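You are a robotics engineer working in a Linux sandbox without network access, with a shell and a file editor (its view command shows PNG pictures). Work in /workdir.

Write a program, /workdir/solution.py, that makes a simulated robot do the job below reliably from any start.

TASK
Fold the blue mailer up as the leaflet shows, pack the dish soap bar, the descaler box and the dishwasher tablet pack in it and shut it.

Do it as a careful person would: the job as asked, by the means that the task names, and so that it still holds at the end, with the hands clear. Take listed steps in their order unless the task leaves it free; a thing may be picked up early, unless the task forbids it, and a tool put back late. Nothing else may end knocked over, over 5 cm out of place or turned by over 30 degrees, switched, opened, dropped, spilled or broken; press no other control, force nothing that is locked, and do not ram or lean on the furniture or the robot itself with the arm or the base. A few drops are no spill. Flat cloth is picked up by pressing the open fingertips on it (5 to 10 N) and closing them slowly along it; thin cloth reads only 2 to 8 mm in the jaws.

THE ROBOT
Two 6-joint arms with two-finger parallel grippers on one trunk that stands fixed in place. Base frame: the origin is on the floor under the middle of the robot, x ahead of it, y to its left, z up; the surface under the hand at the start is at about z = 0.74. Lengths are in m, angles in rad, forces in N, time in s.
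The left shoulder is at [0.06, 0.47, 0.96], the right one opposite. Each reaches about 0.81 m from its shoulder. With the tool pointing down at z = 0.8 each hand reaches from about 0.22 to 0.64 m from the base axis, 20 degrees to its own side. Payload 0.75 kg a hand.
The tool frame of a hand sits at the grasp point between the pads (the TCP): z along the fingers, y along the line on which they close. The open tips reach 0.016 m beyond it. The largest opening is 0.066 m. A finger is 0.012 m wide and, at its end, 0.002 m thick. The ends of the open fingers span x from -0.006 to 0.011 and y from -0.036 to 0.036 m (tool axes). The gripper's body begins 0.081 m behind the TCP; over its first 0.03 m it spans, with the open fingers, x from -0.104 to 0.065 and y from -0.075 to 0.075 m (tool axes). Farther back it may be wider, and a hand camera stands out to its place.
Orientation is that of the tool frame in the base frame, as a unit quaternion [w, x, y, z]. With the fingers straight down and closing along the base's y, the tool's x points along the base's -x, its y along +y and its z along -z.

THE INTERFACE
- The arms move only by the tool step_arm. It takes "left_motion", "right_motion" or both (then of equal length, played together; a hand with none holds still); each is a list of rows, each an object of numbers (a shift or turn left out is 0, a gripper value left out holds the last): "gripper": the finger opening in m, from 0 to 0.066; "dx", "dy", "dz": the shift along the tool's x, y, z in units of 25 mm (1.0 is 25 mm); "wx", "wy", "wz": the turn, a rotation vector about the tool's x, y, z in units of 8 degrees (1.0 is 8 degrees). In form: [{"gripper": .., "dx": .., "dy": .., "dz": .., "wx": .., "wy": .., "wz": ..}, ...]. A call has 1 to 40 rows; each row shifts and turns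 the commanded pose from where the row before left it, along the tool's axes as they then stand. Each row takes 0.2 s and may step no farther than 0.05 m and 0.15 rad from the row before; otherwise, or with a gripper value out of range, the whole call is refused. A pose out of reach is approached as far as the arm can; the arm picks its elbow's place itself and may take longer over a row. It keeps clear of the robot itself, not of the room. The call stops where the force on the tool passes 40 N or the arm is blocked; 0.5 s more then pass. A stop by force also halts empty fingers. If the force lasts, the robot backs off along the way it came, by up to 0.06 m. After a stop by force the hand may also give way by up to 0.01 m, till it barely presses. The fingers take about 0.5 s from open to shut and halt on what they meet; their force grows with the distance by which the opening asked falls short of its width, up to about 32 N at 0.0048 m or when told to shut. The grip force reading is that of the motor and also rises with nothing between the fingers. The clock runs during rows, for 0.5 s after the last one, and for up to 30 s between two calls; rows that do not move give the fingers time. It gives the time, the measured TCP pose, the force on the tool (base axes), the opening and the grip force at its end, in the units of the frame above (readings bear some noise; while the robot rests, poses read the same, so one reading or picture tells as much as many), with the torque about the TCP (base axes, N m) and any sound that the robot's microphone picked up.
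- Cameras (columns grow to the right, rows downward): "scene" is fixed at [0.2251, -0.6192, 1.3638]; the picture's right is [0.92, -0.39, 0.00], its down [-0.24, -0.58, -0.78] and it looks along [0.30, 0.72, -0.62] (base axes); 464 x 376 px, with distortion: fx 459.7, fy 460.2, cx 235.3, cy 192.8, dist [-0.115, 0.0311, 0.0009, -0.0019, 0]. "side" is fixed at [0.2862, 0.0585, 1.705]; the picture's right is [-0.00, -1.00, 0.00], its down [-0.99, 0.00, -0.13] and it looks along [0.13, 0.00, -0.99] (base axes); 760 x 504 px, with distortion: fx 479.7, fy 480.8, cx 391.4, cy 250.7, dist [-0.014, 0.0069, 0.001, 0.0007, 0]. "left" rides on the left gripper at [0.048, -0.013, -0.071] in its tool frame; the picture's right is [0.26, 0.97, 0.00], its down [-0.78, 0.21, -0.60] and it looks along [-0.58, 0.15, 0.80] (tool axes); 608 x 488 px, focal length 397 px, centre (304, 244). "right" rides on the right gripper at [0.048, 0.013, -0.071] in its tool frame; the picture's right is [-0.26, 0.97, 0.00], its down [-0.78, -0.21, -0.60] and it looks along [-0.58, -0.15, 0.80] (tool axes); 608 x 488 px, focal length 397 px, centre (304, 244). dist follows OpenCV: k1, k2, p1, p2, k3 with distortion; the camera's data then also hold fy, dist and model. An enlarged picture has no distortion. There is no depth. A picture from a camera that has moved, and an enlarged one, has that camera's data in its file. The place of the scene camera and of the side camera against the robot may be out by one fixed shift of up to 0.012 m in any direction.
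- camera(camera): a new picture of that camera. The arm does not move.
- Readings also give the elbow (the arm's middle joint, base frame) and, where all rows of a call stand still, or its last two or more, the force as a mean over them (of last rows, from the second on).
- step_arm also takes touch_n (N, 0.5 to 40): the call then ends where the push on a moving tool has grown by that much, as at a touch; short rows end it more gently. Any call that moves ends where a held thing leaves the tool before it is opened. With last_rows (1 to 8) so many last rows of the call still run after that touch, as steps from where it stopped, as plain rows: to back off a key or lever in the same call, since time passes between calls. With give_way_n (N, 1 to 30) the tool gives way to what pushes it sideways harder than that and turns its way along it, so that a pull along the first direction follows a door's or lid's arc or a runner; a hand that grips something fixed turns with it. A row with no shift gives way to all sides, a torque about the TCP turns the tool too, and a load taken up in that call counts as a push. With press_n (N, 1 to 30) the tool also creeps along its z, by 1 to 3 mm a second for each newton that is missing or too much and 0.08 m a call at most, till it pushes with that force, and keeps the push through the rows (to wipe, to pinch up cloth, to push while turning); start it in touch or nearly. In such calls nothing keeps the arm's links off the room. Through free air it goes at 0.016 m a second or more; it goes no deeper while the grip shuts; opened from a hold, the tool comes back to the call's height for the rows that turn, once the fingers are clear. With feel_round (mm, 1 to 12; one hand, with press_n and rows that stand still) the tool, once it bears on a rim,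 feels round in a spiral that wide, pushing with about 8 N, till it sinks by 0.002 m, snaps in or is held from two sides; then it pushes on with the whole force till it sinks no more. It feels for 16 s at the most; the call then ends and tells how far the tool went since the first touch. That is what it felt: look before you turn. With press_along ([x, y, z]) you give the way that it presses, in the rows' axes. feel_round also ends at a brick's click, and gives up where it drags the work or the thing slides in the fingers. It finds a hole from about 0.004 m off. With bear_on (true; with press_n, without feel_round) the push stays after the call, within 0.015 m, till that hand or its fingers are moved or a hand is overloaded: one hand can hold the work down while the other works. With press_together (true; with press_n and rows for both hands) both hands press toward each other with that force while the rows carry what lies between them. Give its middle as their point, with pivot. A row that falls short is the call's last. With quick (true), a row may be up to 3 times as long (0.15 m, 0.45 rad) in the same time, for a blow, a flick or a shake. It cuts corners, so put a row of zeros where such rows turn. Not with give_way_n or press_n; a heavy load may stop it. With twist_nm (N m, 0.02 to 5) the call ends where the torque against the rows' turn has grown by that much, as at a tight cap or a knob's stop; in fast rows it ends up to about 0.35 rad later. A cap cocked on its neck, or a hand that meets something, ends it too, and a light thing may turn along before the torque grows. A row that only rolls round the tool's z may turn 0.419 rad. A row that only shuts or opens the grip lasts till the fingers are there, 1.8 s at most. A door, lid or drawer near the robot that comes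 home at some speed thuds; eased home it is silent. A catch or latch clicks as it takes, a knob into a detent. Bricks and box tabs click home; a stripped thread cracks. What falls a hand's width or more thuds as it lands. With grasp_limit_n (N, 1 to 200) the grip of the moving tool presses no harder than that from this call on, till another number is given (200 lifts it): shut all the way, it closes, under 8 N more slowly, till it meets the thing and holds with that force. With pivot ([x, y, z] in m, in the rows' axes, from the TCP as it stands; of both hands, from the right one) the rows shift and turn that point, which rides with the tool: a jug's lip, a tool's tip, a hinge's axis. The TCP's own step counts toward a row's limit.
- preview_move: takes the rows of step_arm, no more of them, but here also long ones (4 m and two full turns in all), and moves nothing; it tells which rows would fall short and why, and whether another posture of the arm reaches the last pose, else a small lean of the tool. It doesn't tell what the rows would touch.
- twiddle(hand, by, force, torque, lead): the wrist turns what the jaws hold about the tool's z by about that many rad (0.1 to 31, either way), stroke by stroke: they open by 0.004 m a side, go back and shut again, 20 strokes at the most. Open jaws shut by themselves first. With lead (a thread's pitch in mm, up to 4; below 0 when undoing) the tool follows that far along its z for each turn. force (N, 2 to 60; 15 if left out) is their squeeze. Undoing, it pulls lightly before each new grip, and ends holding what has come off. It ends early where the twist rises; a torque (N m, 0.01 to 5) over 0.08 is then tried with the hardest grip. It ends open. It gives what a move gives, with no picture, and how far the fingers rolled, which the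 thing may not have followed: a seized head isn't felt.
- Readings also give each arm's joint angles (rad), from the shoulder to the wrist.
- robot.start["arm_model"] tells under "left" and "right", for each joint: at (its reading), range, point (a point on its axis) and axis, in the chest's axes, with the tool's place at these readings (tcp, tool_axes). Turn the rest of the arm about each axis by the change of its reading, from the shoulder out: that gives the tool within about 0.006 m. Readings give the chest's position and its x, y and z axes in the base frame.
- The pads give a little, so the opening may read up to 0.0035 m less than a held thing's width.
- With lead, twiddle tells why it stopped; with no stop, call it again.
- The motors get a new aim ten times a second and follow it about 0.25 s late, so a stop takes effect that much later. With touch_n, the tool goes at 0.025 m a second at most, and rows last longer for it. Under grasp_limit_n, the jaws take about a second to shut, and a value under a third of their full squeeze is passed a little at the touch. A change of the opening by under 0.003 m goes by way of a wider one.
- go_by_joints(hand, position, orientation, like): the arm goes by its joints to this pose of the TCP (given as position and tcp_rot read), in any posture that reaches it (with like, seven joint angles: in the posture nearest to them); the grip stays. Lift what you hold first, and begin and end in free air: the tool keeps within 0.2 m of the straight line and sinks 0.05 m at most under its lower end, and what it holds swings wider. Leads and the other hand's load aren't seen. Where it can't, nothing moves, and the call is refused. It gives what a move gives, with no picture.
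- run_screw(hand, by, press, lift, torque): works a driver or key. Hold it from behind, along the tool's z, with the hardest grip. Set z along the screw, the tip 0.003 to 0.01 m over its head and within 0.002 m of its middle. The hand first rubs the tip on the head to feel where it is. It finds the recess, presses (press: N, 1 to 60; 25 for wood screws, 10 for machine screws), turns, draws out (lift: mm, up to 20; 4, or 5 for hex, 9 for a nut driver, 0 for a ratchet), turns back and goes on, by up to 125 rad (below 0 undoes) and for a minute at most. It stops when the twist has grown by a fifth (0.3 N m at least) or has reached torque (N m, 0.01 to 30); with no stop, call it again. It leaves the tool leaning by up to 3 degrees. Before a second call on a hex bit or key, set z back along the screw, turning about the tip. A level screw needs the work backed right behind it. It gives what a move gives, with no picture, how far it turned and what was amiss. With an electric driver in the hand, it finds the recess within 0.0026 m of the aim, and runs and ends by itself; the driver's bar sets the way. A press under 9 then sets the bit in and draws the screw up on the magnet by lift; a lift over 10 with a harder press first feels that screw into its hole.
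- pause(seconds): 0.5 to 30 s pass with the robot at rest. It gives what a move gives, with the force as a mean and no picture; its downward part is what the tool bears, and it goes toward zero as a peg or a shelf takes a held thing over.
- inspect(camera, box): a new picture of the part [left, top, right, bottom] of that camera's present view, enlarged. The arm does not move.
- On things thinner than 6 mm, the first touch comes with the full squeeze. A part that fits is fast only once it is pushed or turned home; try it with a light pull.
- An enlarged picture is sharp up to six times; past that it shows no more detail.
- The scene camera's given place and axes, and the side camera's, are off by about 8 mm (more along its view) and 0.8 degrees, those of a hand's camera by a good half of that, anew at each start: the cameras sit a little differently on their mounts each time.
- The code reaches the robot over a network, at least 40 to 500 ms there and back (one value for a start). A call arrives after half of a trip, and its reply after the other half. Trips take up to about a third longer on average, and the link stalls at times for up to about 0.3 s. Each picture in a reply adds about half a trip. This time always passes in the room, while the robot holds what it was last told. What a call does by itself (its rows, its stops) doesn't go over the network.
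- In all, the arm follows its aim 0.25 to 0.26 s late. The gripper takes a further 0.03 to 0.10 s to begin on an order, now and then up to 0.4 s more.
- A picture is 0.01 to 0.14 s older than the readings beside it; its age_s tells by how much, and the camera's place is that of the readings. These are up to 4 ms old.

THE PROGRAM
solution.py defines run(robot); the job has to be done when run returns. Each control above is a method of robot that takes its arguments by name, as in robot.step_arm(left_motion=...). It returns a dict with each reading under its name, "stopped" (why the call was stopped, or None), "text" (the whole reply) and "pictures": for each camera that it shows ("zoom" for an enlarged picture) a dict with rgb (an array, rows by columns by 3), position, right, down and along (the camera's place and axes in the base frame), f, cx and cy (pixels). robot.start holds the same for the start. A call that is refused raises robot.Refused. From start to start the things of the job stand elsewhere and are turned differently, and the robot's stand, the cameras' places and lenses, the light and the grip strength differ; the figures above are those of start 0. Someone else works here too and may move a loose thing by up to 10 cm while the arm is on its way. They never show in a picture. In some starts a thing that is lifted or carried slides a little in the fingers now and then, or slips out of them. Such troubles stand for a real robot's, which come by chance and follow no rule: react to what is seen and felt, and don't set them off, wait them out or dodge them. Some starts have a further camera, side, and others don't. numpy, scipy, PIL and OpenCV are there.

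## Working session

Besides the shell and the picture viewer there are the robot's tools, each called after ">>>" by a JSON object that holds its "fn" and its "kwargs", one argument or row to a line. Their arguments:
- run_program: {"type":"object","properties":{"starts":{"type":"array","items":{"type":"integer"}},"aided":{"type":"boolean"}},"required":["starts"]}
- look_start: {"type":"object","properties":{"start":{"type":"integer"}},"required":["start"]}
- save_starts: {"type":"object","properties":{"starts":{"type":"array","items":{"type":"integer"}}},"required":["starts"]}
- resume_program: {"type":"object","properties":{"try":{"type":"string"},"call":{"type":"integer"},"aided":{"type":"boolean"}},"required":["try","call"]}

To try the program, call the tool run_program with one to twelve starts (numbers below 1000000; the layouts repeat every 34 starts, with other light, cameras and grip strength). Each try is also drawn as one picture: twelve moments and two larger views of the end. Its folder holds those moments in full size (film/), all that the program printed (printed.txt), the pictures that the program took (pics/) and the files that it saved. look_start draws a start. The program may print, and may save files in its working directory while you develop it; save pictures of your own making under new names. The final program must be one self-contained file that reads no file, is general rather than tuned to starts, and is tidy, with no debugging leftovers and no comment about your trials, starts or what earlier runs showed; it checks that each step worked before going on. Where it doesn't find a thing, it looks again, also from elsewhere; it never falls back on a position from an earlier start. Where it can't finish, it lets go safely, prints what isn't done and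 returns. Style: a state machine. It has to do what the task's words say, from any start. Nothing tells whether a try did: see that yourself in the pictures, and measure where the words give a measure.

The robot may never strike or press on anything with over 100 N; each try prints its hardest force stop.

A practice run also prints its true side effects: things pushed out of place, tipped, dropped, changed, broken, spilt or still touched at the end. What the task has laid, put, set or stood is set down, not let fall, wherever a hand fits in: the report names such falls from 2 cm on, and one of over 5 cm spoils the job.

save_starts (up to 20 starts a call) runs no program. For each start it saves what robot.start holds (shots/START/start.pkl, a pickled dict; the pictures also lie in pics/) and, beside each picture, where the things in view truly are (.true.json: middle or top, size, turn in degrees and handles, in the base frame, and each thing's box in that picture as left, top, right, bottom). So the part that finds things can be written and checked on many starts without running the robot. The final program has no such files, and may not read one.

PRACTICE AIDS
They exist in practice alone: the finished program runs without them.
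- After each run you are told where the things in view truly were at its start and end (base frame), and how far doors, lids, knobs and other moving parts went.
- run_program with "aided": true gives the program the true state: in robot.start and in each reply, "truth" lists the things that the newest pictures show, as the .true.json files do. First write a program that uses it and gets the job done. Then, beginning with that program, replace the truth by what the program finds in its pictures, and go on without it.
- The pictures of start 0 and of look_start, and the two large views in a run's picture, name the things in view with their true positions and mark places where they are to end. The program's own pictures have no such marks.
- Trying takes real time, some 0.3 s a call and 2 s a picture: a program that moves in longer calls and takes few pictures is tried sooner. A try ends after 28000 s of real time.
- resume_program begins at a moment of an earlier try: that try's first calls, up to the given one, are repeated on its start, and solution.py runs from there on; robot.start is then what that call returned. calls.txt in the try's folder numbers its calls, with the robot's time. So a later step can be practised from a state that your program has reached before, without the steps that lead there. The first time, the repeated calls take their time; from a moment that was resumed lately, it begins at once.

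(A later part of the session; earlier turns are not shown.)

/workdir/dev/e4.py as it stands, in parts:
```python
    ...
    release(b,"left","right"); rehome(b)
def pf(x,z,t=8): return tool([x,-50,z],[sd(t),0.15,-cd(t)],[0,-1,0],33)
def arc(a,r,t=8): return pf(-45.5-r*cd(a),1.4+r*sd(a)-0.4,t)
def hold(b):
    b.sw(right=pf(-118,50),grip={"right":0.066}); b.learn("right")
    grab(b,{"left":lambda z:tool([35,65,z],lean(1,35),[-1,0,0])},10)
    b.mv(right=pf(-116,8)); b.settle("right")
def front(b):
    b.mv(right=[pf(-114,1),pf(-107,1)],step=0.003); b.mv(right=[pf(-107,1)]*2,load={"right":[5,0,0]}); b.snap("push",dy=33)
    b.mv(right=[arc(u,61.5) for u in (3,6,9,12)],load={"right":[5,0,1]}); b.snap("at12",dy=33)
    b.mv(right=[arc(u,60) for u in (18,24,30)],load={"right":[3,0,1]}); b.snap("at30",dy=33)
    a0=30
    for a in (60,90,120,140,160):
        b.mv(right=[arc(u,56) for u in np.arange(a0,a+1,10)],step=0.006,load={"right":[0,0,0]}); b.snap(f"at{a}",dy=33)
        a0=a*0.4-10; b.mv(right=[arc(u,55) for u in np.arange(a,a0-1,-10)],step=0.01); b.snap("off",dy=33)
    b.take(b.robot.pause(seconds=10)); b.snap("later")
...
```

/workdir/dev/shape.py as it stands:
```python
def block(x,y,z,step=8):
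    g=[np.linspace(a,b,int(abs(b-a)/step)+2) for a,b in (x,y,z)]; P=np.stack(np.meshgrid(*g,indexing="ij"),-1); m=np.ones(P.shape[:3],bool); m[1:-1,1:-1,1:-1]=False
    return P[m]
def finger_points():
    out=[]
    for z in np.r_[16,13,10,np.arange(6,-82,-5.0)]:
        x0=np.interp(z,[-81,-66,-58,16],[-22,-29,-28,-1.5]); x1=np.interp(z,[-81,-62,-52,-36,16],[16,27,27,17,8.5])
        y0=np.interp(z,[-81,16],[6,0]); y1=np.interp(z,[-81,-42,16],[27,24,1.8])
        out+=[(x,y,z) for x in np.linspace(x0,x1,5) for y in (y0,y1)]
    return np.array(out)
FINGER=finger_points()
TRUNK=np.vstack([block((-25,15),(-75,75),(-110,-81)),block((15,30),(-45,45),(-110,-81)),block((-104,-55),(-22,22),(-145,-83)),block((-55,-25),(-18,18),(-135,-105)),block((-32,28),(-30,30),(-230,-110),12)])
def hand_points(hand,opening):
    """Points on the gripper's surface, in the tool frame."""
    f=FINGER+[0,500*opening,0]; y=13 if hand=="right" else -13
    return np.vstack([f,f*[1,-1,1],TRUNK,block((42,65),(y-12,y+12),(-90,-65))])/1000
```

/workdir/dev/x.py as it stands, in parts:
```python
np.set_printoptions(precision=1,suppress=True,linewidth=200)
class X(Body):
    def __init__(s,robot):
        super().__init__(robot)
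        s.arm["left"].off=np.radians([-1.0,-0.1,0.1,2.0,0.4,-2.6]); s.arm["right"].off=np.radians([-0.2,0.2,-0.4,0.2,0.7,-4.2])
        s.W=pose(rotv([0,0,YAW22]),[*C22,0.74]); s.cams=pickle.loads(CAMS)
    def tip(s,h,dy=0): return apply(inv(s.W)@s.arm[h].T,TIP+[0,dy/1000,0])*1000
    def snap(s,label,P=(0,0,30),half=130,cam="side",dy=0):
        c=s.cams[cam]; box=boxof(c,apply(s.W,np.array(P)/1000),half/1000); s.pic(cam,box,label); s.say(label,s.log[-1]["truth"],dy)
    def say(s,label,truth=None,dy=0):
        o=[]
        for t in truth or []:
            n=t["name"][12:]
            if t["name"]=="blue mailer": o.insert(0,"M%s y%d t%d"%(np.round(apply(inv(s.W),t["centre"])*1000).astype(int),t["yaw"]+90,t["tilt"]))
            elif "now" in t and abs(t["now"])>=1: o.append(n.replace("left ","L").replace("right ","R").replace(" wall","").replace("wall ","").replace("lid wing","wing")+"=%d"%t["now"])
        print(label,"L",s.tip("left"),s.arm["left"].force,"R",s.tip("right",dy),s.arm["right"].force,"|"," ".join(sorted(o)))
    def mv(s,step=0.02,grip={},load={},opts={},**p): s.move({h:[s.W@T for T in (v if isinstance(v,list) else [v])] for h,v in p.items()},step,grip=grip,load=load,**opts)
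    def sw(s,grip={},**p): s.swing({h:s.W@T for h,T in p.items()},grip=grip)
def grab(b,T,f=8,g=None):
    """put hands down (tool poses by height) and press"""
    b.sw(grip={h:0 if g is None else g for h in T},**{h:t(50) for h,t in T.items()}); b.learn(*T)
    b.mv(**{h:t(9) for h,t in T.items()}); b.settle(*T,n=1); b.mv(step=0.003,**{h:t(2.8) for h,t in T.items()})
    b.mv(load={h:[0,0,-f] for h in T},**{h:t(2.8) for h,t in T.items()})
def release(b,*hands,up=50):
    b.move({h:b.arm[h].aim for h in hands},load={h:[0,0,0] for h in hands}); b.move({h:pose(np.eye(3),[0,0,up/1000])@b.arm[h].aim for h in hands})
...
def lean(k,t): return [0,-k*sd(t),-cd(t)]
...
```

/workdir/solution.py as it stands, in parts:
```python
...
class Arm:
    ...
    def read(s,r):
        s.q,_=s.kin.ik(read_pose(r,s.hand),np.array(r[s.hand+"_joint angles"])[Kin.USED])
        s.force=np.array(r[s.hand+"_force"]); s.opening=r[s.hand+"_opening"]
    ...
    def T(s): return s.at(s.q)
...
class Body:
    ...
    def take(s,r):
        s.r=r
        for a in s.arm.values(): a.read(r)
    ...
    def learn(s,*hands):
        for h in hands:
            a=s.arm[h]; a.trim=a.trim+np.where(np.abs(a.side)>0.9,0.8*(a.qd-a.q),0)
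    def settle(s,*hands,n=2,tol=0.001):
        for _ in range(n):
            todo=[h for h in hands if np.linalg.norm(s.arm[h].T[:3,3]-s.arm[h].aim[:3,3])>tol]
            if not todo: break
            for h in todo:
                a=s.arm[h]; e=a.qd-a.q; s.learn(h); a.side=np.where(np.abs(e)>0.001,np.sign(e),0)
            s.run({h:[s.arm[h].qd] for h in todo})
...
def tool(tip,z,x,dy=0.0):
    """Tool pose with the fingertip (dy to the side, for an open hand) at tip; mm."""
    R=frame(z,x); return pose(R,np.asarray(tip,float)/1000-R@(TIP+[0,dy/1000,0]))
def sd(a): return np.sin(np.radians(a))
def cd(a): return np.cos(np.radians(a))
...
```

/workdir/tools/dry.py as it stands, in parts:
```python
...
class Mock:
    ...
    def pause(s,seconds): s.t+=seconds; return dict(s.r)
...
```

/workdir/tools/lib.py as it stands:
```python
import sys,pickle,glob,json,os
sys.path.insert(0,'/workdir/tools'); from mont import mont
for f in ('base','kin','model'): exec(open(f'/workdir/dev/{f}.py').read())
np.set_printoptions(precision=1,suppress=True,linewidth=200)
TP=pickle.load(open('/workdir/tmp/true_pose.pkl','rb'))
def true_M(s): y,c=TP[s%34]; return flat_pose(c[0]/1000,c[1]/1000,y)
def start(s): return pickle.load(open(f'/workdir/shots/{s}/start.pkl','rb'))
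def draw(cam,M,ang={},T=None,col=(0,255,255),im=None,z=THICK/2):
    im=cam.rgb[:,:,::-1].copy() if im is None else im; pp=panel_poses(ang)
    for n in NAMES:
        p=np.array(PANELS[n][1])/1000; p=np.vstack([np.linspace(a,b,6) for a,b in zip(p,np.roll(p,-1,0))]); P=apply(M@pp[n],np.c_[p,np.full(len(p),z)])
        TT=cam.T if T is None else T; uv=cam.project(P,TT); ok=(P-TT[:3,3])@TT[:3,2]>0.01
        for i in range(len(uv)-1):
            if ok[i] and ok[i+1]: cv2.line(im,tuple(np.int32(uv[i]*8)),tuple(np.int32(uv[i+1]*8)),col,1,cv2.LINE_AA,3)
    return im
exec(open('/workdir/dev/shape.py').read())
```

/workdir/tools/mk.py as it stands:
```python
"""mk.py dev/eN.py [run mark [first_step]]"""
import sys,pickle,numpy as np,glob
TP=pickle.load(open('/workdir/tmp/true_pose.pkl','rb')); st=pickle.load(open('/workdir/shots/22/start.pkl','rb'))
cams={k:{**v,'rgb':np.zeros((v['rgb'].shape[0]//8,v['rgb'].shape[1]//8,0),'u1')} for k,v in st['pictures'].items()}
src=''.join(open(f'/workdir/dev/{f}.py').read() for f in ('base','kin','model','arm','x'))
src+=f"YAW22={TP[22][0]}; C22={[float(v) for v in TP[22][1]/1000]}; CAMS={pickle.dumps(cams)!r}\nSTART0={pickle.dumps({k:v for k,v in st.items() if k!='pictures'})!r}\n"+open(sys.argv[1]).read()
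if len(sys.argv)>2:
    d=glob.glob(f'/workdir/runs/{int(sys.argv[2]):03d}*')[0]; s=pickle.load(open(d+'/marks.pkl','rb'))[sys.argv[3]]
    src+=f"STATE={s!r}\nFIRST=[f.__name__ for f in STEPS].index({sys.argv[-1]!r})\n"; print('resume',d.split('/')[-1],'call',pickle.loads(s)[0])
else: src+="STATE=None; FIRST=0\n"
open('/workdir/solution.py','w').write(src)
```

>>> {"fn": "run_program", "kwargs": {
  "starts": [22],
  "aided": true
}}

```text
start 22: the program ran to its end; ended at 72 s after 47 calls; force stops 0; side effects: parcel is still touched; picture: runs/011_start22/film.png
truly, at the start (base frame, m): blue mailer middle [0.305, 0.025, 0.741], turned -91.0 degrees; dish soap bar middle [0.287, 0.337, 0.749], turned -31.0 degrees; blue mailer inside top [0.309, 0.025, 0.743], turned -91.0 degrees; descaler box middle [0.521, 0.192, 0.748], turned -110.0 degrees; dishwasher tablet pack middle [0.476, -0.189, 0.748], turned -54.0 degrees; vent tube middle [0.442, 0.425, 0.8], turned -90.0 degrees; vent tube middle [0.372, 0.425, 0.8], turned -90.0 degrees; vent tube middle [0.512, 0.425, 0.8], turned -90.0 degrees; blue mailer right wall top middle [0.303, -0.125, 0.741], turned to -0.0 degrees (shut 90.0, open 0.0); blue mailer right outer wall middle [0.304, -0.09, 0.741], turned to -0.0 degrees (shut 90.0, open 0.0); blue mailer right back ear middle [0.379, -0.075, 0.741], turned to 0.0 degrees (shut 90.0, open 0.0); blue mailer right inner wall middle [0.303, -0.159, 0.741], turned to -0.0 degrees (shut 90.0, open 0.0); blue mailer right front ear middle [0.229, -0.074, 0.741], turned to -0.0 degrees (shut 90.0, open 0.0); blue mailer right lid wing middle [0.456, -0.071, 0.741], turned to 0.0 degrees (shut 90.0, open 0.0); blue mailer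 back wall middle [0.382, 0.024, 0.741], turned to -0.0 degrees (shut 90.0, open 0.0); blue mailer front wall middle [0.228, 0.026, 0.741], turned to 0.0 degrees (shut 90.0, open 0.0)
truly, at the end (base frame, m): blue mailer middle [0.374, -0.001, 0.741], turned -83.0 degrees; dish soap bar middle [0.287, 0.337, 0.749], turned -31.0 degrees; blue mailer inside top [0.378, 0.0, 0.743], turned -83.0 degrees; descaler box middle [0.521, 0.192, 0.748], turned -110.0 degrees; dishwasher tablet pack middle [0.476, -0.189, 0.748], turned -54.0 degrees; blue mailer left back ear middle [0.436, 0.108, 0.742], turned to 0.1 degrees (shut 90.0, open 0.0); blue mailer left outer wall middle [0.359, 0.113, 0.742], turned to 0.0 degrees (shut 90.0, open 0.0); blue mailer front wall middle [0.298, -0.011, 0.742], turned to -0.0 degrees (shut 90.0, open 0.0); blue mailer back wall middle [0.45, 0.009, 0.741], turned to 0.0 degrees (shut 90.0, open 0.0); blue mailer left wall top middle [0.354, 0.148, 0.742], turned to 0.8 degrees (shut 90.0, open 0.0); blue mailer right front ear middle [0.311, -0.109, 0.742], turned to 0.0 degrees (shut 90.0, open 0.0); blue mailer left front ear middle [0.286, 0.088, 0.742], turned to 0.1 degrees (shut 90.0, open 0.0); blue mailer right outer wall middle [0.388, -0.115, 0.742], turned to 0.0 degrees (shut 90.0, open 0.0); blue mailer left inner wall middle [0.35, 0.181, 0.742], turned to -0.0 degrees (shut 90.0, open 0.0); blue mailer left lid wing middle [0.512, 0.112, 0.742], turned to 0.0 degrees (shut 90.0, open 0.0); blue mailer lid middle [0.525, 0.019, 0.742], turned to -0.0 degrees (shut 90.0, open 0.0)
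truly, parts that move: blue mailer right wall top turns from 90 (shut) to 0 (open) degrees: -0 at the start, -0 to 0.3 on the way, 0.2 at the end; blue mailer right outer wall turns from 90 (shut) to 0 (open) degrees: -0 at the start, -0 to -0 on the way, 0 at the end; blue mailer right back ear turns from 90 (shut) to 0 (open) degrees: 0 at the start, 0 to 0.1 on the way, 0.1 at the end; blue mailer right inner wall turns from 90 (shut) to 0 (open) degrees: -0 at the start, -0 to -0 on the way, -0 at the end; blue mailer right front ear turns from 90 (shut) to 0 (open) degrees: -0 at the start, -0 to -0 on the way, 0 at the end; blue mailer right lid wing turns from 90 (shut) to 0 (open) degrees: 0 at the start, 0 to 0 on the way, 0 at the end; blue mailer back wall turns from 90 (shut) to 0 (open) degrees: -0 at the start, -0 to -0 on the way, 0 at the end; blue mailer front wall turns from 90 (shut) to 0 (open) degrees: 0 at the start, 0 to 0.1 on the way, -0 at the end
home [0.364, 0.002, 0.742] -89.0
push L [35.1 64.8  3.1] [ 1.5 -1.6  9.6] R [-93.7 -55.1   1.3] [-5.7 -4.   3.1] | M[10 -3  1] y7 t0
at12 L [35.1 64.8  3. ] [ 0.6  0.1 12. ] R [-81.  -57.7  14.8] [ 1.2  0.4 -1.6] | M[10 -3  1] y7 t0
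at30 L [35.1 64.8  3. ] [-0.5  0.  12.5] R [-82.8 -57.1  30.5] [-0.4 -0.1 -1.5] | M[10 -3  1] y7 t0
at60 L [35.1 64.8  3. ] [-0.4 -1.2 12.2] R [-77.4 -48.3  47.5] [-1.3 -0.8 -1.5] | M[10 -3  1] y7 t0
off L [35.1 64.8  3. ] [ 0.2  0.1 12.2] R [-97.5 -49.   19.9] [0.6 0.4 1.2] | M[10 -3  1] y7 t0
at90 L [35.1 64.8  3. ] [ 0.2  0.4 12.3] R [-55.1 -47.3  55.9] [-2.5 -3.2  0.8] | M[10 -3  1] y7 t0
off L [35.1 64.8  3. ] [ 0.   0.3 12.4] R [-92.1 -48.1  29.7] [1.2 0.8 1.1] | M[10 -3  1] y7 t0
at120 L [35.1 64.8  3. ] [-0.3  0.4 12.7] R [-25.7 -47.2  51.4] [-3.2 -3.3  0.5] | M[10 -3  1] y7 t0
off L [35.1 64.8  3. ] [ 0.2  1.  12.5] R [-90.2 -49.4  33.8] [0.3 0.7 1.2] | M[10 -3  1] y7 t0
at140 L [35.1 64.8  3. ] [-0.5 -0.9 12.5] R [ -8.7 -46.2  39.1] [-3.3 -3.   0.8] | M[10 -3  1] y7 t0
off L [35.1 64.7  3. ] [ 0.  -1.2 11.7] R [-83.1 -48.1  41. ] [ 2.5  5.2 -1.7] | M[10 -3  1] y7 t0
at160 L [35.1 64.7  3. ] [ 0.  -0.1 12. ] R [  2.3 -46.1  24.3] [-2.  -3.2  1.9] | M[10 -3  1] y7 t0
off L [35.1 64.7  3. ] [ 0.1 -0.5 12.5] R [-75.3 -50.   46.6] [ 2.4  3.7 -1.3] | M[10 -3  1] y7 t0
later L [35.1 64.7  3. ] [-0.8  0.  12.9] R [-43.4 -50.3  51.6] [ 1.3  1.9 -0.5] | M[10 -3  1] y7 t0
marks {'drag': 0, 'hold': 9, 'front': 18, 'end': 47}
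```

```bash
cd /workdir && python3 - <<'E'
s=open('dev/e4.py').read()
s=s.replace("tool([x,-50,z],[sd(t),0.15,-cd(t)]","tool([x,-25,z],[sd(t),0.3,-cd(t)]").replace("tool([35,65,z],lean(1,35),[-1,0,0])","tool([36,-25,z],[-0.35,-0.6,-0.75],[-1,0,0])")
s=s.replace("""    a0=30
""","""    a0=30
    release(b,"left"); grab(b,{"left":lambda z:tool([35,65,z],lean(1,35),[-1,0,0])},10)
""").replace("tool([x,-25,z],","tool([x,y,z],").replace("def pf(x,z,t=8)","def pf(x,z,t=8,y=-25)").replace("def arc(a,r,t=8): return pf(-45.5-r*cd(a),1.4+r*sd(a)-0.4,t)","def arc(a,r,t=8): return pf(-45.5-r*cd(a),1.4+r*sd(a)-0.4,t,np.interp(a,[40,90],[-25,-50]))")
open('dev/e4.py','w').write(s)
E
python3 tools/mk.py dev/e4.py 11 hold && python3 tools/dry.py
```

```text
resume 011_start22 call 9
dry ok 30 calls 70 s  call 6 gap 46 plate 34 low -32
  call 7 gap 9000 plate 17 low -32
  call 8 gap 9000 plate 16 low -32
  call 9 gap 9000 plate 14 low -32
  call 10 gap 49 plate 14 low -32
  call 11 gap 42 plate 25 low -32
  call 12 gap 40 plate 47 low -32
  call 13 gap 40 plate 50 low -32
  call 14 gap 37 plate 50 low -32
```

>>> {"fn": "resume_program", "kwargs": {
  "try": "011_start22",
  "call": 9,
  "aided": true
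}}

```text
start 22: the program ran to its end; ended at 83 s after 45 calls; force stops 0; side effects: parcel is still touched; picture: runs/012_start22/film.png
truly, at the start (base frame, m): blue mailer middle [0.305, 0.025, 0.741], turned -91.0 degrees; dish soap bar middle [0.287, 0.337, 0.749], turned -31.0 degrees; blue mailer inside top [0.309, 0.025, 0.743], turned -91.0 degrees; descaler box middle [0.521, 0.192, 0.748], turned -110.0 degrees; dishwasher tablet pack middle [0.476, -0.189, 0.748], turned -54.0 degrees; vent tube middle [0.442, 0.425, 0.8], turned -90.0 degrees; vent tube middle [0.372, 0.425, 0.8], turned -90.0 degrees; vent tube middle [0.512, 0.425, 0.8], turned -90.0 degrees; blue mailer right wall top middle [0.303, -0.125, 0.741], turned to -0.0 degrees (shut 90.0, open 0.0); blue mailer right outer wall middle [0.304, -0.09, 0.741], turned to -0.0 degrees (shut 90.0, open 0.0); blue mailer right back ear middle [0.379, -0.075, 0.741], turned to 0.0 degrees (shut 90.0, open 0.0); blue mailer right inner wall middle [0.303, -0.159, 0.741], turned to -0.0 degrees (shut 90.0, open 0.0); blue mailer right front ear middle [0.229, -0.074, 0.741], turned to -0.0 degrees (shut 90.0, open 0.0); blue mailer right lid wing middle [0.456, -0.071, 0.741], turned to 0.0 degrees (shut 90.0, open 0.0); blue mailer back wall middle [0.382, 0.024, 0.741], turned to -0.0 degrees (shut 90.0, open 0.0); blue mailer front wall middle [0.228, 0.026, 0.741], turned to 0.0 degrees (shut 90.0, open 0.0)
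truly, at the end (base frame, m): blue mailer middle [0.376, -0.001, 0.741], turned -87.0 degrees; dish soap bar middle [0.287, 0.337, 0.749], turned -31.0 degrees; blue mailer inside top [0.38, -0.001, 0.743], turned -87.0 degrees; descaler box middle [0.521, 0.192, 0.748], turned -110.0 degrees; dishwasher tablet pack middle [0.476, -0.189, 0.748], turned -54.0 degrees; blue mailer left outer wall middle [0.37, 0.114, 0.742], turned to 0.0 degrees (shut 90.0, open 0.0); blue mailer left back ear middle [0.446, 0.102, 0.742], turned to 0.2 degrees (shut 90.0, open 0.0); blue mailer front wall middle [0.299, -0.005, 0.742], turned to 0.5 degrees (shut 90.0, open 0.0); blue mailer left wall top middle [0.369, 0.149, 0.742], turned to 0.9 degrees (shut 90.0, open 0.0); blue mailer back wall middle [0.453, 0.003, 0.741], turned to 0.0 degrees (shut 90.0, open 0.0); blue mailer right front ear middle [0.305, -0.104, 0.742], turned to 0.0 degrees (shut 90.0, open 0.0); blue mailer left front ear middle [0.296, 0.095, 0.742], turned to 0.1 degrees (shut 90.0, open 0.0); blue mailer left inner wall middle [0.367, 0.183, 0.742], turned to -0.0 degrees (shut 90.0, open 0.0); blue mailer right outer wall middle [0.381, -0.116, 0.742], turned to 0.0 degrees (shut 90.0, open 0.0); blue mailer left lid wing middle [0.523, 0.101, 0.742], turned to 0.0 degrees (shut 90.0, open 0.0); blue mailer lid middle [0.528, 0.006, 0.742], turned to 0.1 degrees (shut 90.0, open 0.0)
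truly, parts that move: blue mailer right wall top turns from 90 (shut) to 0 (open) degrees: -0 at the start, -0 to 0.3 on the way, 0.2 at the end; blue mailer right outer wall turns from 90 (shut) to 0 (open) degrees: -0 at the start, -0 to 1 on the way, 0 at the end; blue mailer right back ear turns from 90 (shut) to 0 (open) degrees: 0 at the start, 0 to 0.1 on the way, 0.1 at the end; blue mailer right inner wall turns from 90 (shut) to 0 (open) degrees: -0 at the start, -0 to -0 on the way, 0 at the end; blue mailer right front ear turns from 90 (shut) to 0 (open) degrees: -0 at the start, -0 to -0 on the way, 0 at the end; blue mailer right lid wing turns from 90 (shut) to 0 (open) degrees: 0 at the start, 0 to 0.1 on the way, 0.1 at the end; blue mailer back wall turns from 90 (shut) to 0 (open) degrees: -0 at the start, -0 to 7.6 on the way, 0 at the end; blue mailer front wall turns from 90 (shut) to 0 (open) degrees: 0 at the start, 0 to 5.4 on the way, 0.5 at the end
push L [ 37.9 -26.    4.2] [-1.1 -0.1 13.3] R [-107.   -25.9    0.8] [-10.7  -3.    3.8] | M[ 1 -1  2] y1 t0
at12 L [ 38.9 -25.8   4.3] [ 0.3 -1.5 12.4] R [-105.9  -26.8   10.1] [-7.3  1.4 -3. ] | M[ 2 -2  3] y2 t3 back=2 front=2
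at30 L [ 39.3 -25.8   4.5] [ 0.5 -0.4 15.6] R [-103.9  -27.    26.5] [-6.1  1.3 -3.2] | Louter=1 M[ 2 -2  7] y2 t8 Router=1 back=7 front=5
at60 L [35.4 64.2  3.2] [-1.  -0.7 12.3] R [-78.6 -36.   45. ] [-1.9 -0.4 -1.9] | M[12 -3  1] y3 t0
off L [35.4 64.2  3.2] [-2.1 -0.6 12. ] R [-97.8 -26.7  19. ] [0.5 0.4 1.4] | M[12 -3  1] y3 t0
at90 L [35.4 64.2  3.1] [-1.6  0.  12.3] R [-56.5 -47.4  52.5] [-0.4 -0.3 -1.8] | M[12 -3  1] y3 t0
off L [35.4 64.2  3.1] [-0.2  0.2 12.6] R [-95.  -26.7  26.3] [0.8 0.6 1.8] | M[12 -3  1] y3 t0
at120 L [35.4 64.2  3.1] [-1.3 -0.1 12.9] R [-25.7 -50.4  48.7] [-2.6 -2.9  0.4] | M[12 -3  1] y3 t0
off L [35.4 64.2  3.2] [-0.8 -0.1 12. ] R [-89.9 -26.5  34.7] [ 0.3 -1.7  1.3] | M[12 -3  1] y3 t0
at140 L [35.4 64.2  3.2] [-0.2  0.1 13. ] R [ -8.8 -48.6  36.6] [-3.5 -3.2  0.7] | M[12 -3  1] y3 t0
off L [35.4 64.2  3.2] [-0.9  0.3 12.8] R [-84.7 -32.2  40.5] [ 0.3 -0.5  1.8] | M[12 -3  1] y3 t0
at160 L [35.3 64.3  3.1] [-1.3  0.5 13.1] R [ -0.2 -47.7  21.8] [-2.5 -2.4  1.7] | M[12 -3  1] y3 t0
off L [35.3 64.3  3.1] [-0.2 -0.5 12.8] R [-76.7 -35.3  46.3] [ 1.2 -0.5  1.1] | M[12 -3  1] y3 t0
later L [35.3 64.3  3.1] [-0.6  0.2 12.2] R [-45.7 -36.5  48.7] [-0.7 -0.9  1.5] | M[12 -3  1] y3 t0
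marks {'hold': 9, 'front': 18, 'end': 54}
```

```bash
cd /workdir && python3 - <<'E'
s=open('dev/e4.py').read()
s=s.replace("tool([36,-25,z],[-0.35,-0.6,-0.75],[-1,0,0])","tool([5,5,z],[-0.3,-0.6,-0.75],[-1,0,0])").replace("[sd(t),0.3,","[sd(t),0.4,")
s=s.replace("""    release(b,"left"); grab(b,{"left":lambda z:tool([35,65,z],lean(1,35),[-1,0,0])},10)
""","").replace("""        b.mv(right=[arc(u,56)""","""        if a==90: release(b,"left"); grab(b,{"left":lambda z:tool([20,68,z],lean(1,35),[-1,0,0])},10)
        b.mv(right=[arc(u,56)""").replace("[5,0,0]","[4,0,0]").replace("[5,0,1]","[4,0,2]").replace("[3,0,1]","[3,0,2]").replace('load={"right":[0,0,0]}','load={"right":[1,0,0]}')
open('dev/e4.py','w').write(s)
E
python3 tools/mk.py dev/e4.py 11 hold && python3 tools/dry.py 2>&1 | grep -v "gap 9000"
```

```text
resume 011_start22 call 9
  call 9 gap 48 plate 14 low -26
  call 10 gap 44 plate 20 low -26
  call 11 gap 42 plate 28 low -26
  call 12 gap 38 plate 45 low -26
  call 13 gap 35 plate 49 low -26
  call 14 gap 32 plate 53 low -26
  call 15 gap 34 plate 36 low -26
  call 16 gap 37 plate 36 low -26
  call 17 gap 14 plate 36 low -4
  call 18 gap 14 plate 36 low 12
dry ok 30 calls 70 s
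```

>>> {"fn": "resume_program", "kwargs": {
  "try": "011_start22",
  "call": 9,
  "aided": true
}}

```text
start 22: the program ran to its end; ended at 84 s after 45 calls; force stops 0; side effects: parcel is still touched; picture: runs/013_start22/film.png
truly, at the start (base frame, m): blue mailer middle [0.305, 0.025, 0.741], turned -91.0 degrees; dish soap bar middle [0.287, 0.337, 0.749], turned -31.0 degrees; blue mailer inside top [0.309, 0.025, 0.743], turned -91.0 degrees; descaler box middle [0.521, 0.192, 0.748], turned -110.0 degrees; dishwasher tablet pack middle [0.476, -0.189, 0.748], turned -54.0 degrees; vent tube middle [0.442, 0.425, 0.8], turned -90.0 degrees; vent tube middle [0.372, 0.425, 0.8], turned -90.0 degrees; vent tube middle [0.512, 0.425, 0.8], turned -90.0 degrees; blue mailer right wall top middle [0.303, -0.125, 0.741], turned to -0.0 degrees (shut 90.0, open 0.0); blue mailer right outer wall middle [0.304, -0.09, 0.741], turned to -0.0 degrees (shut 90.0, open 0.0); blue mailer right back ear middle [0.379, -0.075, 0.741], turned to 0.0 degrees (shut 90.0, open 0.0); blue mailer right inner wall middle [0.303, -0.159, 0.741], turned to -0.0 degrees (shut 90.0, open 0.0); blue mailer right front ear middle [0.229, -0.074, 0.741], turned to -0.0 degrees (shut 90.0, open 0.0); blue mailer right lid wing middle [0.456, -0.071, 0.741], turned to 0.0 degrees (shut 90.0, open 0.0); blue mailer back wall middle [0.382, 0.024, 0.741], turned to -0.0 degrees (shut 90.0, open 0.0); blue mailer front wall middle [0.228, 0.026, 0.741], turned to 0.0 degrees (shut 90.0, open 0.0)
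truly, at the end (base frame, m): blue mailer middle [0.365, 0.001, 0.741], turned -88.0 degrees; dish soap bar middle [0.287, 0.337, 0.749], turned -31.0 degrees; blue mailer inside top [0.369, 0.002, 0.743], turned -88.0 degrees; descaler box middle [0.521, 0.192, 0.748], turned -110.0 degrees; dishwasher tablet pack middle [0.476, -0.189, 0.748], turned -54.0 degrees; blue mailer left outer wall middle [0.361, 0.116, 0.742], turned to 0.0 degrees (shut 90.0, open 0.0); blue mailer left back ear middle [0.437, 0.103, 0.742], turned to 0.2 degrees (shut 90.0, open 0.0); blue mailer left wall top middle [0.361, 0.151, 0.742], turned to 0.9 degrees (shut 90.0, open 0.0); blue mailer front wall middle [0.288, -0.001, 0.742], turned to 0.1 degrees (shut 90.0, open 0.0); blue mailer right front ear middle [0.292, -0.1, 0.742], turned to 0.1 degrees (shut 90.0, open 0.0); blue mailer back wall middle [0.442, 0.003, 0.741], turned to 0.0 degrees (shut 90.0, open 0.0); blue mailer left front ear middle [0.287, 0.099, 0.742], turned to 0.2 degrees (shut 90.0, open 0.0); blue mailer right outer wall middle [0.368, -0.114, 0.742], turned to 0.0 degrees (shut 90.0, open 0.0); blue mailer left inner wall middle [0.36, 0.185, 0.742], turned to -0.0 degrees (shut 90.0, open 0.0); blue mailer left lid wing middle [0.514, 0.1, 0.742], turned to 0.0 degrees (shut 90.0, open 0.0); blue mailer right wall top middle [0.369, -0.148, 0.742], turned to 0.2 degrees (shut 90.0, open 0.0)
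truly, parts that move: blue mailer right wall top turns from 90 (shut) to 0 (open) degrees: -0 at the start, -0 to 0.3 on the way, 0.2 at the end; blue mailer right outer wall turns from 90 (shut) to 0 (open) degrees: -0 at the start, -0 to 0.3 on the way, 0 at the end; blue mailer right back ear turns from 90 (shut) to 0 (open) degrees: 0 at the start, 0 to 0.1 on the way, 0.1 at the end; blue mailer right inner wall turns from 90 (shut) to 0 (open) degrees: -0 at the start, -0 to -0 on the way, 0 at the end; blue mailer right front ear turns from 90 (shut) to 0 (open) degrees: -0 at the start, -0 to 0.1 on the way, 0.1 at the end; blue mailer right lid wing turns from 90 (shut) to 0 (open) degrees: 0 at the start, 0 to 0 on the way, 0 at the end; blue mailer back wall turns from 90 (shut) to 0 (open) degrees: -0 at the start, -0 to -0 on the way, 0 at the end; blue mailer front wall turns from 90 (shut) to 0 (open) degrees: 0 at the start, 0 to 7.6 on the way, 0.1 at the end
push L [5.8 3.9 4.1] [-0.2 -1.4 13.8] R [-107.5  -25.8    1.1] [-8.6 -3.2  5.2] | Ltop=1 M[1 0 1] y1 t0
at12 L [6.6 4.4 4.2] [ 0.3 -0.3 14.6] R [-105.6  -27.2    9.3] [-6.7  0.3 -3.8] | M[2 0 1] y2 t0 front=7
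at30 L [6.6 4.4 4.2] [-1.2  0.  13.4] R [-81.5 -33.2  30.3] [-0.5 -0.9 -1.6] | M[2 0 1] y2 t0
at60 L [6.6 4.4 4.2] [-0.8  0.4 13.8] R [-71.5 -38.5  45.1] [ 0.1 -0.2 -1.8] | M[2 0 1] y2 t0
off L [6.6 4.4 4.2] [ 0.2 -1.  13.8] R [-92.4 -28.8  19.6] [0.8 0.6 2. ] | M[2 0 1] y2 t0
at90 L [20.1 68.   3.2] [ 0.1 -1.7 11.2] R [-49.7 -50.7  53.4] [-0.6 -0.9 -1.6] | M[ 1 -1  1] y2 t0
off L [20.1 68.   3.2] [ 0.4 -1.5 10.9] R [-88.7 -28.8  27.1] [0.9 0.7 0.8] | M[ 1 -1  1] y2 t0
at120 L [20.1 68.   3.2] [ 0.5 -1.2 11.2] R [-19.7 -53.4  49.5] [-2.3 -3.9  0.9] | M[ 1 -1  1] y2 t0
off L [20.1 68.   3.2] [ 0.9 -1.2 10.8] R [-83.8 -29.6  34.6] [-0.6 -0.5  1.8] | M[ 1 -1  1] y2 t0
at140 L [20.1 68.1  3.2] [ 0.1 -1.2 10.9] R [ -1.9 -51.9  37. ] [-2.4 -2.3  0.2] | M[ 1 -1  1] y2 t0
off L [20.1 68.1  3.2] [-0.4 -2.  11.7] R [-75.5 -32.9  41.7] [0.6 0.5 1.1] | M[ 1 -1  1] y2 t0
at160 L [20.1 68.1  3.2] [ 0.1 -1.  11. ] R [  7.3 -51.2  22.8] [-3.  -2.1  1.2] | M[ 1 -1  1] y2 t0
off L [20.1 68.1  3.2] [ 0.5  0.2 11. ] R [-69.7 -38.   45.6] [ 0.  -1.1  1.1] | M[ 1 -1  1] y2 t0
later L [20.1 68.2  3.2] [ 1.5 -1.  12.1] R [-37.6 -38.8  48.3] [ 0.8  0.3 -0.4] | M[ 1 -1  1] y2 t0
marks {'hold': 9, 'front': 18, 'end': 54}
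```

```bash
cd /workdir && cat > dev/e4.py <<'E'
def drag(b): pass
def pf(x,z,t=8,y=-25): return tool([x,y,z],[sd(t),0.25,-cd(t)],[0,-1,0],33)
def arc(a,r,t=8): return pf(-44.5-r*cd(a),1.4+r*sd(a)-0.4,t,np.interp(a,[40,90],[-25,-40]))
def hold(b):
    b.sw(right=pf(-118,50),grip={"right":0.066}); b.learn("right")
    grab(b,{"left":lambda z:tool([5,0,z],[-0.35,-0.6,-0.75],[-1,0,0])},14)
    b.mv(right=pf(-114,8)); b.settle("right")
def front(b):
    b.mv(right=[pf(-112,0.5),pf(-107,0.5)],step=0.003); b.mv(right=[pf(-107,0.5)]*2,load={"right":[7,0,0]}); b.snap("push",dy=33)
    b.mv(right=[arc(u,61.5) for u in (5,10,15,20,25,30,35,40)],load={"right":[5,0,3]}); b.snap("at40",dy=33)
    b.mv(right=[arc(u,58) for u in (45,50,55,60)],load={"right":[2,0,1]}); b.snap("at60",dy=33)
    b.mv(right=[arc(u,56) for u in (50,40,30,20,10)],load={"right":[0,0,0]}); b.snap("off",dy=33)
def over(b):
    release(b,"left",up=10); b.mv(left=tool([20,55,20],lean(1,45),[-1,0,0]));  grab(b,{"left":lambda z:tool([30,50,z],lean(1,45),[-1,0,0])},12)
    a0=10
    for a in (90,120,140,160):
        b.mv(right=[arc(u,54) for u in np.arange(a0,a+1,10)],step=0.006,load={"right":[2*sd(a),0,2*cd(a)]}); b.snap(f"at{a}",dy=33)
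        a0=a*0.5-15; b.mv(right=[arc(u,54) for u in np.arange(a,a0-1,-10)],step=0.01,load={"right":[0,0,0]}); b.snap("off",dy=33)
    b.take(b.robot.pause(seconds=10)); b.snap("later")
STEPS=[drag,hold,front,over]
E
python3 - <<'E'
s=open('/workdir/dev/x.py').read()
s=s.replace("""print(label,"L",s.tip("left"),s.arm["left"].force,"R",s.tip("right",dy),s.arm["right"].force,"|"," ".join(sorted(o)))""",
"""f=lambda v:" ".join("%.0f"%u for u in v)
        print(label,"L",f(s.tip("left",s.dyl)),"/",f(s.arm["left"].force),"R",f(s.tip("right",dy)),"/",f(s.arm["right"].force),"|"," ".join(sorted(o)))""").replace("class X(Body):\n","class X(Body):\n    dyl=0\n").replace('abs(t["now"])>=1','abs(t["now"])>=1.5').replace('"=%d"','"=%.0f"')
open('/workdir/dev/x.py','w').write(s)
E
python3 tools/mk.py dev/e4.py 11 hold && python3 tools/dry.py 2>&1 | grep -v "gap 9000"
```

```text
resume 011_start22 call 9
  call 7 gap 44 plate 20 low -36
  call 8 gap 44 plate 17 low -36
  call 9 gap 47 plate 16 low -36
  call 10 gap 41 plate 16 low -36
  call 11 gap 37 plate 24 low -36
  call 12 gap 36 plate 56 low -36
  call 13 gap 36 plate 66 low -36
  call 14 gap 34 plate 26 low -36
  call 15 gap 36 plate 26 low -36
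  call 29 gap 46 plate 51 low -24
  call 30 gap 43 plate 65 low -24
dry ok 30 calls 65 s
```

>>> {"fn": "resume_program", "kwargs": {
  "try": "011_start22",
  "call": 9,
  "aided": true
}}

```text
start 22: the program ran to its end; ended at 78 s after 44 calls; force stops 0; side effects: parcel is still touched; picture: runs/014_start22/film.png
truly, at the start (base frame, m): blue mailer middle [0.305, 0.025, 0.741], turned -91.0 degrees; dish soap bar middle [0.287, 0.337, 0.749], turned -31.0 degrees; blue mailer inside top [0.309, 0.025, 0.743], turned -91.0 degrees; descaler box middle [0.521, 0.192, 0.748], turned -110.0 degrees; dishwasher tablet pack middle [0.476, -0.189, 0.748], turned -54.0 degrees; vent tube middle [0.442, 0.425, 0.8], turned -90.0 degrees; vent tube middle [0.372, 0.425, 0.8], turned -90.0 degrees; vent tube middle [0.512, 0.425, 0.8], turned -90.0 degrees; blue mailer right wall top middle [0.303, -0.125, 0.741], turned to -0.0 degrees (shut 90.0, open 0.0); blue mailer right outer wall middle [0.304, -0.09, 0.741], turned to -0.0 degrees (shut 90.0, open 0.0); blue mailer right back ear middle [0.379, -0.075, 0.741], turned to 0.0 degrees (shut 90.0, open 0.0); blue mailer right inner wall middle [0.303, -0.159, 0.741], turned to -0.0 degrees (shut 90.0, open 0.0); blue mailer right front ear middle [0.229, -0.074, 0.741], turned to -0.0 degrees (shut 90.0, open 0.0); blue mailer right lid wing middle [0.456, -0.071, 0.741], turned to 0.0 degrees (shut 90.0, open 0.0); blue mailer back wall middle [0.382, 0.024, 0.741], turned to -0.0 degrees (shut 90.0, open 0.0); blue mailer front wall middle [0.228, 0.026, 0.741], turned to 0.0 degrees (shut 90.0, open 0.0)
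truly, at the end (base frame, m): blue mailer middle [0.371, 0.0, 0.741], turned -85.0 degrees; dish soap bar middle [0.287, 0.337, 0.749], turned -31.0 degrees; blue mailer inside top [0.375, 0.0, 0.743], turned -85.0 degrees; descaler box middle [0.521, 0.192, 0.748], turned -110.0 degrees; dishwasher tablet pack middle [0.476, -0.189, 0.748], turned -54.0 degrees; blue mailer left back ear middle [0.438, 0.106, 0.742], turned to 0.5 degrees (shut 90.0, open 0.0); blue mailer left outer wall middle [0.361, 0.114, 0.742], turned to 0.4 degrees (shut 90.0, open 0.0); blue mailer back wall middle [0.448, 0.007, 0.741], turned to 0.0 degrees (shut 90.0, open 0.0); blue mailer front wall middle [0.295, -0.007, 0.742], turned to 0.2 degrees (shut 90.0, open 0.0); blue mailer left wall top middle [0.358, 0.149, 0.742], turned to 0.4 degrees (shut 90.0, open 0.0); blue mailer right front ear middle [0.305, -0.106, 0.742], turned to 0.3 degrees (shut 90.0, open 0.0); blue mailer left front ear middle [0.287, 0.092, 0.742], turned to 0.6 degrees (shut 90.0, open 0.0); blue mailer right outer wall middle [0.382, -0.115, 0.742], turned to 0.2 degrees (shut 90.0, open 0.0); blue mailer left inner wall middle [0.355, 0.183, 0.742], turned to -0.0 degrees (shut 90.0, open 0.0); blue mailer left lid wing middle [0.514, 0.108, 0.742], turned to 0.1 degrees (shut 90.0, open 0.0); blue mailer lid middle [0.523, 0.013, 0.742], turned to 0.0 degrees (shut 90.0, open 0.0)
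truly, parts that move: blue mailer right wall top turns from 90 (shut) to 0 (open) degrees: -0 at the start, -0.1 to 0.3 on the way, -0.1 at the end; blue mailer right outer wall turns from 90 (shut) to 0 (open) degrees: -0 at the start, -0 to 0.5 on the way, 0.2 at the end; blue mailer right back ear turns from 90 (shut) to 0 (open) degrees: 0 at the start, 0 to 0.4 on the way, 0.4 at the end; blue mailer right inner wall turns from 90 (shut) to 0 (open) degrees: -0 at the start, -0 to -0 on the way, 0 at the end; blue mailer right front ear turns from 90 (shut) to 0 (open) degrees: -0 at the start, -0 to 0.4 on the way, 0.3 at the end; blue mailer right lid wing turns from 90 (shut) to 0 (open) degrees: 0 at the start, 0 to 0 on the way, 0 at the end; blue mailer back wall turns from 90 (shut) to 0 (open) degrees: -0 at the start, -0 to 0.2 on the way, 0 at the end; blue mailer front wall turns from 90 (shut) to 0 (open) degrees: 0 at the start, 0 to 0.2 on the way, 0.2 at the end
push L 7 0 4 / 1 -1 17 R -104 -26 1 / -13 -3 6 | M[ 3 -2  1] y2 t0
at40 L 11 3 4 / 1 -2 19 R -65 -35 42 / -0 -1 -2 | M[ 8 -1  1] y5 t0
at60 L 11 3 4 / 2 -1 20 R -65 -36 50 / -1 -0 -2 | M[ 8 -1  1] y5 t0
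off L 11 3 4 / 2 -1 19 R -100 -25 11 / 1 0 1 | M[ 8 -1  1] y5 t0
at90 L 29 49 3 / 1 -2 14 R -37 -44 55 / -4 -4 1 | M[ 7 -2  1] y5 t0
off L 29 49 3 / -0 -1 13 R -91 -26 27 / 0 1 1 | M[ 7 -2  1] y5 t0
at120 L 29 49 3 / -0 -0 13 R -12 -46 46 / -2 -3 1 | M[ 7 -2  1] y5 t0
off L 29 49 3 / -0 -0 14 R -78 -28 42 / 0 1 1 | M[ 7 -2  1] y5 t0
at140 L 29 49 3 / 0 0 13 R -4 -45 37 / -4 -4 2 | M[ 7 -2  1] y5 t0
off L 29 49 3 / -1 -1 13 R -72 -31 42 / 2 3 -1 | M[ 7 -2  1] y5 t0
at160 L 29 49 3 / -0 -2 13 R 5 -41 21 / -3 -2 1 | M[ 7 -2  1] y5 t0
off L 29 49 3 / -0 -1 13 R -65 -35 47 / 4 4 -1 | M[ 7 -2  1] y5 t0
later L 29 49 3 / -0 -1 13 R -32 -35 53 / 2 2 -1 | M[ 7 -2  1] y5 t0
marks {'hold': 9, 'front': 18, 'over': 27, 'end': 53}
```

```bash
cd /workdir && cat > dev/e5.py <<'E'
def pf(y,z,e=33,x=-72): return tool([x,y,z],[0,cd(e),-sd(e)],[-1,0,0],-33)
def arc(a,r,e=33): return pf(-79.9-r*cd(a),1.4+r*sd(a)-0.4,e)
def hold(b):
    b.sw(right=pf(-130,50),grip={"right":0.066}); b.learn("right")
    grab(b,{"left":lambda z:tool([-72,20,z],lean(1,30),[-1,0,0])},10)
    b.mv(right=pf(-128,8)); b.settle("right")
def ear(b):
    b.mv(right=[pf(-126,0.7),pf(-120,0.7)],step=0.003); b.mv(right=[pf(-120,0.7)]*2,load={"right":[0,4,0]}); b.snap("push",(-70,-90,10),70,dy=-33)
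    b.mv(right=[arc(u,40) for u in (5,10,15,20)],load={"right":[0,3,1]}); b.snap("at20",(-70,-90,10),70,dy=-33)
    b.mv(right=[arc(u,36) for u in (25,30,35)],load={"right":[0,1,0]}); b.snap("at35",(-70,-90,10),70,dy=-33)
    b.mv(right=pf(-130,8),load={"right":[0,0,0]}); b.snap("off",(-70,-90,10),70,dy=-33)
def curve(b):
    for a in (60,90,120,140,160):
        b.mv(right=[pf(-130,3),pf(-114,3)]+[arc(u,34,np.interp(u,[60,160],[33,60])) for u in np.arange(10,a+1,10)],step=0.012); b.snap(f"at{a}",(-70,-90,10),70,dy=-33)
        b.mv(right=[arc(u,36,np.interp(u,[60,160],[33,60])) for u in np.arange(a,9,-20)]+[pf(-130,6)],step=0.02); b.snap("off",(-70,-90,10),70,dy=-33)
    b.take(b.robot.pause(seconds=20)); b.snap("later",(-70,-90,10),70)
STEPS=[hold,ear,curve]
E
python3 - <<'E'
exec(open('/workdir/tools/lib.py').read()); exec(open('/workdir/dev/arm.py').read())
e=33;T=tool([0,0,0],[0,cd(e),-sd(e)],[-1,0,0],-33); print(T.round(3).tolist())
E
python3 tools/mk.py dev/e5.py 11 hold && python3 tools/dry.py 2>&1 | grep -v "gap 9000 plate [2-9]"
```

```text
[[-1.0, 0.0, 0.0, 0.004], [0.0, 0.545, 0.839, 0.005], [0.0, 0.839, -0.545, 0.036], [0.0, 0.0, 0.0, 1.0]]
resume 011_start22 call 9
  call 20 gap 21 plate 48 low -12
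  call 21 gap 13 plate 48 low -12
  call 22 gap 10 plate 48 low -12
  call 23 gap 3 plate 48 low -12
  call 24 gap 2 plate 48 low -12
dry ok 24 calls 66 s
```

```bash
cd /workdir && sed -i 's/tool(\[-72,20,z\],lean(1,30)/tool([-72,45,z],lean(1,35)/' dev/e5.py && python3 tools/mk.py dev/e5.py 11 hold && python3 tools/dry.py 2>&1 | grep -v "gap 9000 plate [2-9]"
```

```text
resume 011_start22 call 9
dry ok 24 calls 66 s
```

>>> {"fn": "resume_program", "kwargs": {
  "try": "011_start22",
  "call": 9,
  "aided": true
}}

```text
start 22: the program ran to its end; ended at 80 s after 40 calls; force stops 0; side effects: parcel front is still touched; picture: runs/015_start22/film.png
truly, at the start (base frame, m): blue mailer middle [0.305, 0.025, 0.741], turned -91.0 degrees; dish soap bar middle [0.287, 0.337, 0.749], turned -31.0 degrees; blue mailer inside top [0.309, 0.025, 0.743], turned -91.0 degrees; descaler box middle [0.521, 0.192, 0.748], turned -110.0 degrees; dishwasher tablet pack middle [0.476, -0.189, 0.748], turned -54.0 degrees; vent tube middle [0.442, 0.425, 0.8], turned -90.0 degrees; vent tube middle [0.372, 0.425, 0.8], turned -90.0 degrees; vent tube middle [0.512, 0.425, 0.8], turned -90.0 degrees; blue mailer right wall top middle [0.303, -0.125, 0.741], turned to -0.0 degrees (shut 90.0, open 0.0); blue mailer right outer wall middle [0.304, -0.09, 0.741], turned to -0.0 degrees (shut 90.0, open 0.0); blue mailer right back ear middle [0.379, -0.075, 0.741], turned to 0.0 degrees (shut 90.0, open 0.0); blue mailer right inner wall middle [0.303, -0.159, 0.741], turned to -0.0 degrees (shut 90.0, open 0.0); blue mailer right front ear middle [0.229, -0.074, 0.741], turned to -0.0 degrees (shut 90.0, open 0.0); blue mailer right lid wing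 middle [0.456, -0.071, 0.741], turned to 0.0 degrees (shut 90.0, open 0.0); blue mailer back wall middle [0.382, 0.024, 0.741], turned to -0.0 degrees (shut 90.0, open 0.0); blue mailer front wall middle [0.228, 0.026, 0.741], turned to 0.0 degrees (shut 90.0, open 0.0)
truly, at the end (base frame, m): blue mailer middle [0.366, 0.003, 0.742], turned -88.0 degrees; dish soap bar middle [0.287, 0.337, 0.749], turned -31.0 degrees; blue mailer inside top [0.37, 0.004, 0.743], turned -88.0 degrees; descaler box middle [0.521, 0.192, 0.748], turned -110.0 degrees; dishwasher tablet pack middle [0.476, -0.189, 0.748], turned -54.0 degrees; blue mailer left front ear middle [0.288, 0.101, 0.742], turned to 0.1 degrees (shut 90.0, open 0.0); blue mailer right front ear middle [0.293, -0.081, 0.761], turned to 83.9 degrees (shut 90.0, open 0.0); blue mailer front wall middle [0.289, 0.001, 0.741], turned to 0.0 degrees (shut 90.0, open 0.0); blue mailer right outer wall middle [0.369, -0.112, 0.742], turned to 0.0 degrees (shut 90.0, open 0.0); blue mailer right wall top middle [0.37, -0.146, 0.742], turned to 0.2 degrees (shut 90.0, open 0.0); blue mailer left outer wall middle [0.363, 0.118, 0.742], turned to 0.0 degrees (shut 90.0, open 0.0); blue mailer right inner wall middle [0.371, -0.18, 0.742], turned to -0.0 degrees (shut 90.0, open 0.0); blue mailer left wall top middle [0.362, 0.153, 0.742], turned to 1.0 degrees (shut 90.0, open 0.0); blue mailer left inner wall middle [0.361, 0.187, 0.742], turned to -0.0 degrees (shut 90.0, open 0.0); blue mailer left back ear middle [0.438, 0.105, 0.742], turned to 0.1 degrees (shut 90.0, open 0.0); blue mailer back wall middle [0.443, 0.006, 0.742], turned to -0.0 degrees (shut 90.0, open 0.0)
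truly, parts that move: blue mailer right wall top turns from 90 (shut) to 0 (open) degrees: -0 at the start, -0 to 0.3 on the way, 0.2 at the end; blue mailer right outer wall turns from 90 (shut) to 0 (open) degrees: -0 at the start, -0 to -0 on the way, 0 at the end; blue mailer right back ear turns from 90 (shut) to 0 (open) degrees: 0 at the start, 0 to 0.1 on the way, 0 at the end; blue mailer right inner wall turns from 90 (shut) to 0 (open) degrees: -0 at the start, -0 to -0 on the way, -0 at the end; blue mailer right front ear turns from 90 (shut) to 0 (open) degrees: -0 at the start, -0 to 162.3 on the way, 83.9 at the end; blue mailer right lid wing turns from 90 (shut) to 0 (open) degrees: 0 at the start, 0 to 0 on the way, 0 at the end; blue mailer back wall turns from 90 (shut) to 0 (open) degrees: -0 at the start, -0 to -0 on the way, -0 at the end; blue mailer front wall turns from 90 (shut) to 0 (open) degrees: 0 at the start, 0 to 0.1 on the way, 0 at the end
push L -72 46 3 / -1 4 15 R -68 -120 1 / -1 -9 5 | M[0 0 2] y1 t0
at20 L -72 46 3 / -1 3 14 R -69 -118 14 / 3 -2 -4 | M[0 0 2] y1 t0 Rfront ear=17
at35 L -72 46 3 / -1 2 14 R -73 -109 20 / -0 -1 -3 | M[0 0 2] y1 t0
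off L -72 46 3 / -1 2 15 R -73 -130 6 / 2 2 1 | M[0 0 2] y1 t0
at60 L -71 47 3 / -3 6 16 R -66 -109 27 / -6 -16 8 | M[2 2 2] y2 t0 Rfront ear=40
off L -71 46 3 / -2 5 14 R -72 -131 6 / 1 0 1 | M[2 2 2] y2 t0 Rfront ear=18
at90 L -71 46 3 / -2 5 15 R -69 -85 31 / -0 -1 -3 | M[2 2 2] y2 t0 Rfront ear=81
off L -71 46 3 / -3 5 15 R -72 -130 7 / 2 2 -2 | M[2 2 2] y2 t0 Rfront ear=40
at120 L -71 46 3 / -3 4 16 R -70 -67 29 / -1 -3 2 | M[2 2 2] y2 t0 Rfront ear=115
off L -71 46 3 / -3 4 15 R -72 -130 6 / 1 1 0 | M[2 2 2] y2 t0 Rfront ear=58
at140 L -71 46 3 / -1 4 15 R -69 -56 22 / -2 -3 2 | M[2 2 2] y2 t0 Rfront ear=139
off L -71 46 3 / -2 6 15 R -73 -130 6 / 1 1 1 | M[2 2 2] y2 t0 Rfront ear=71
at160 L -71 46 3 / -2 5 15 R -69 -50 11 / -2 -3 1 | M[2 2 2] y2 t0 Rfront ear=162
off L -71 46 3 / -2 5 15 R -73 -130 6 / 1 1 1 | M[2 2 2] y2 t0 Rfront ear=84
later L -71 46 3 / -2 4 15 R -75 -114 32 / -0 0 0 | M[2 1 2] y2 t0 Rfront ear=84
marks {'hold': 9, 'ear': 18, 'curve': 27, 'end': 49}
```

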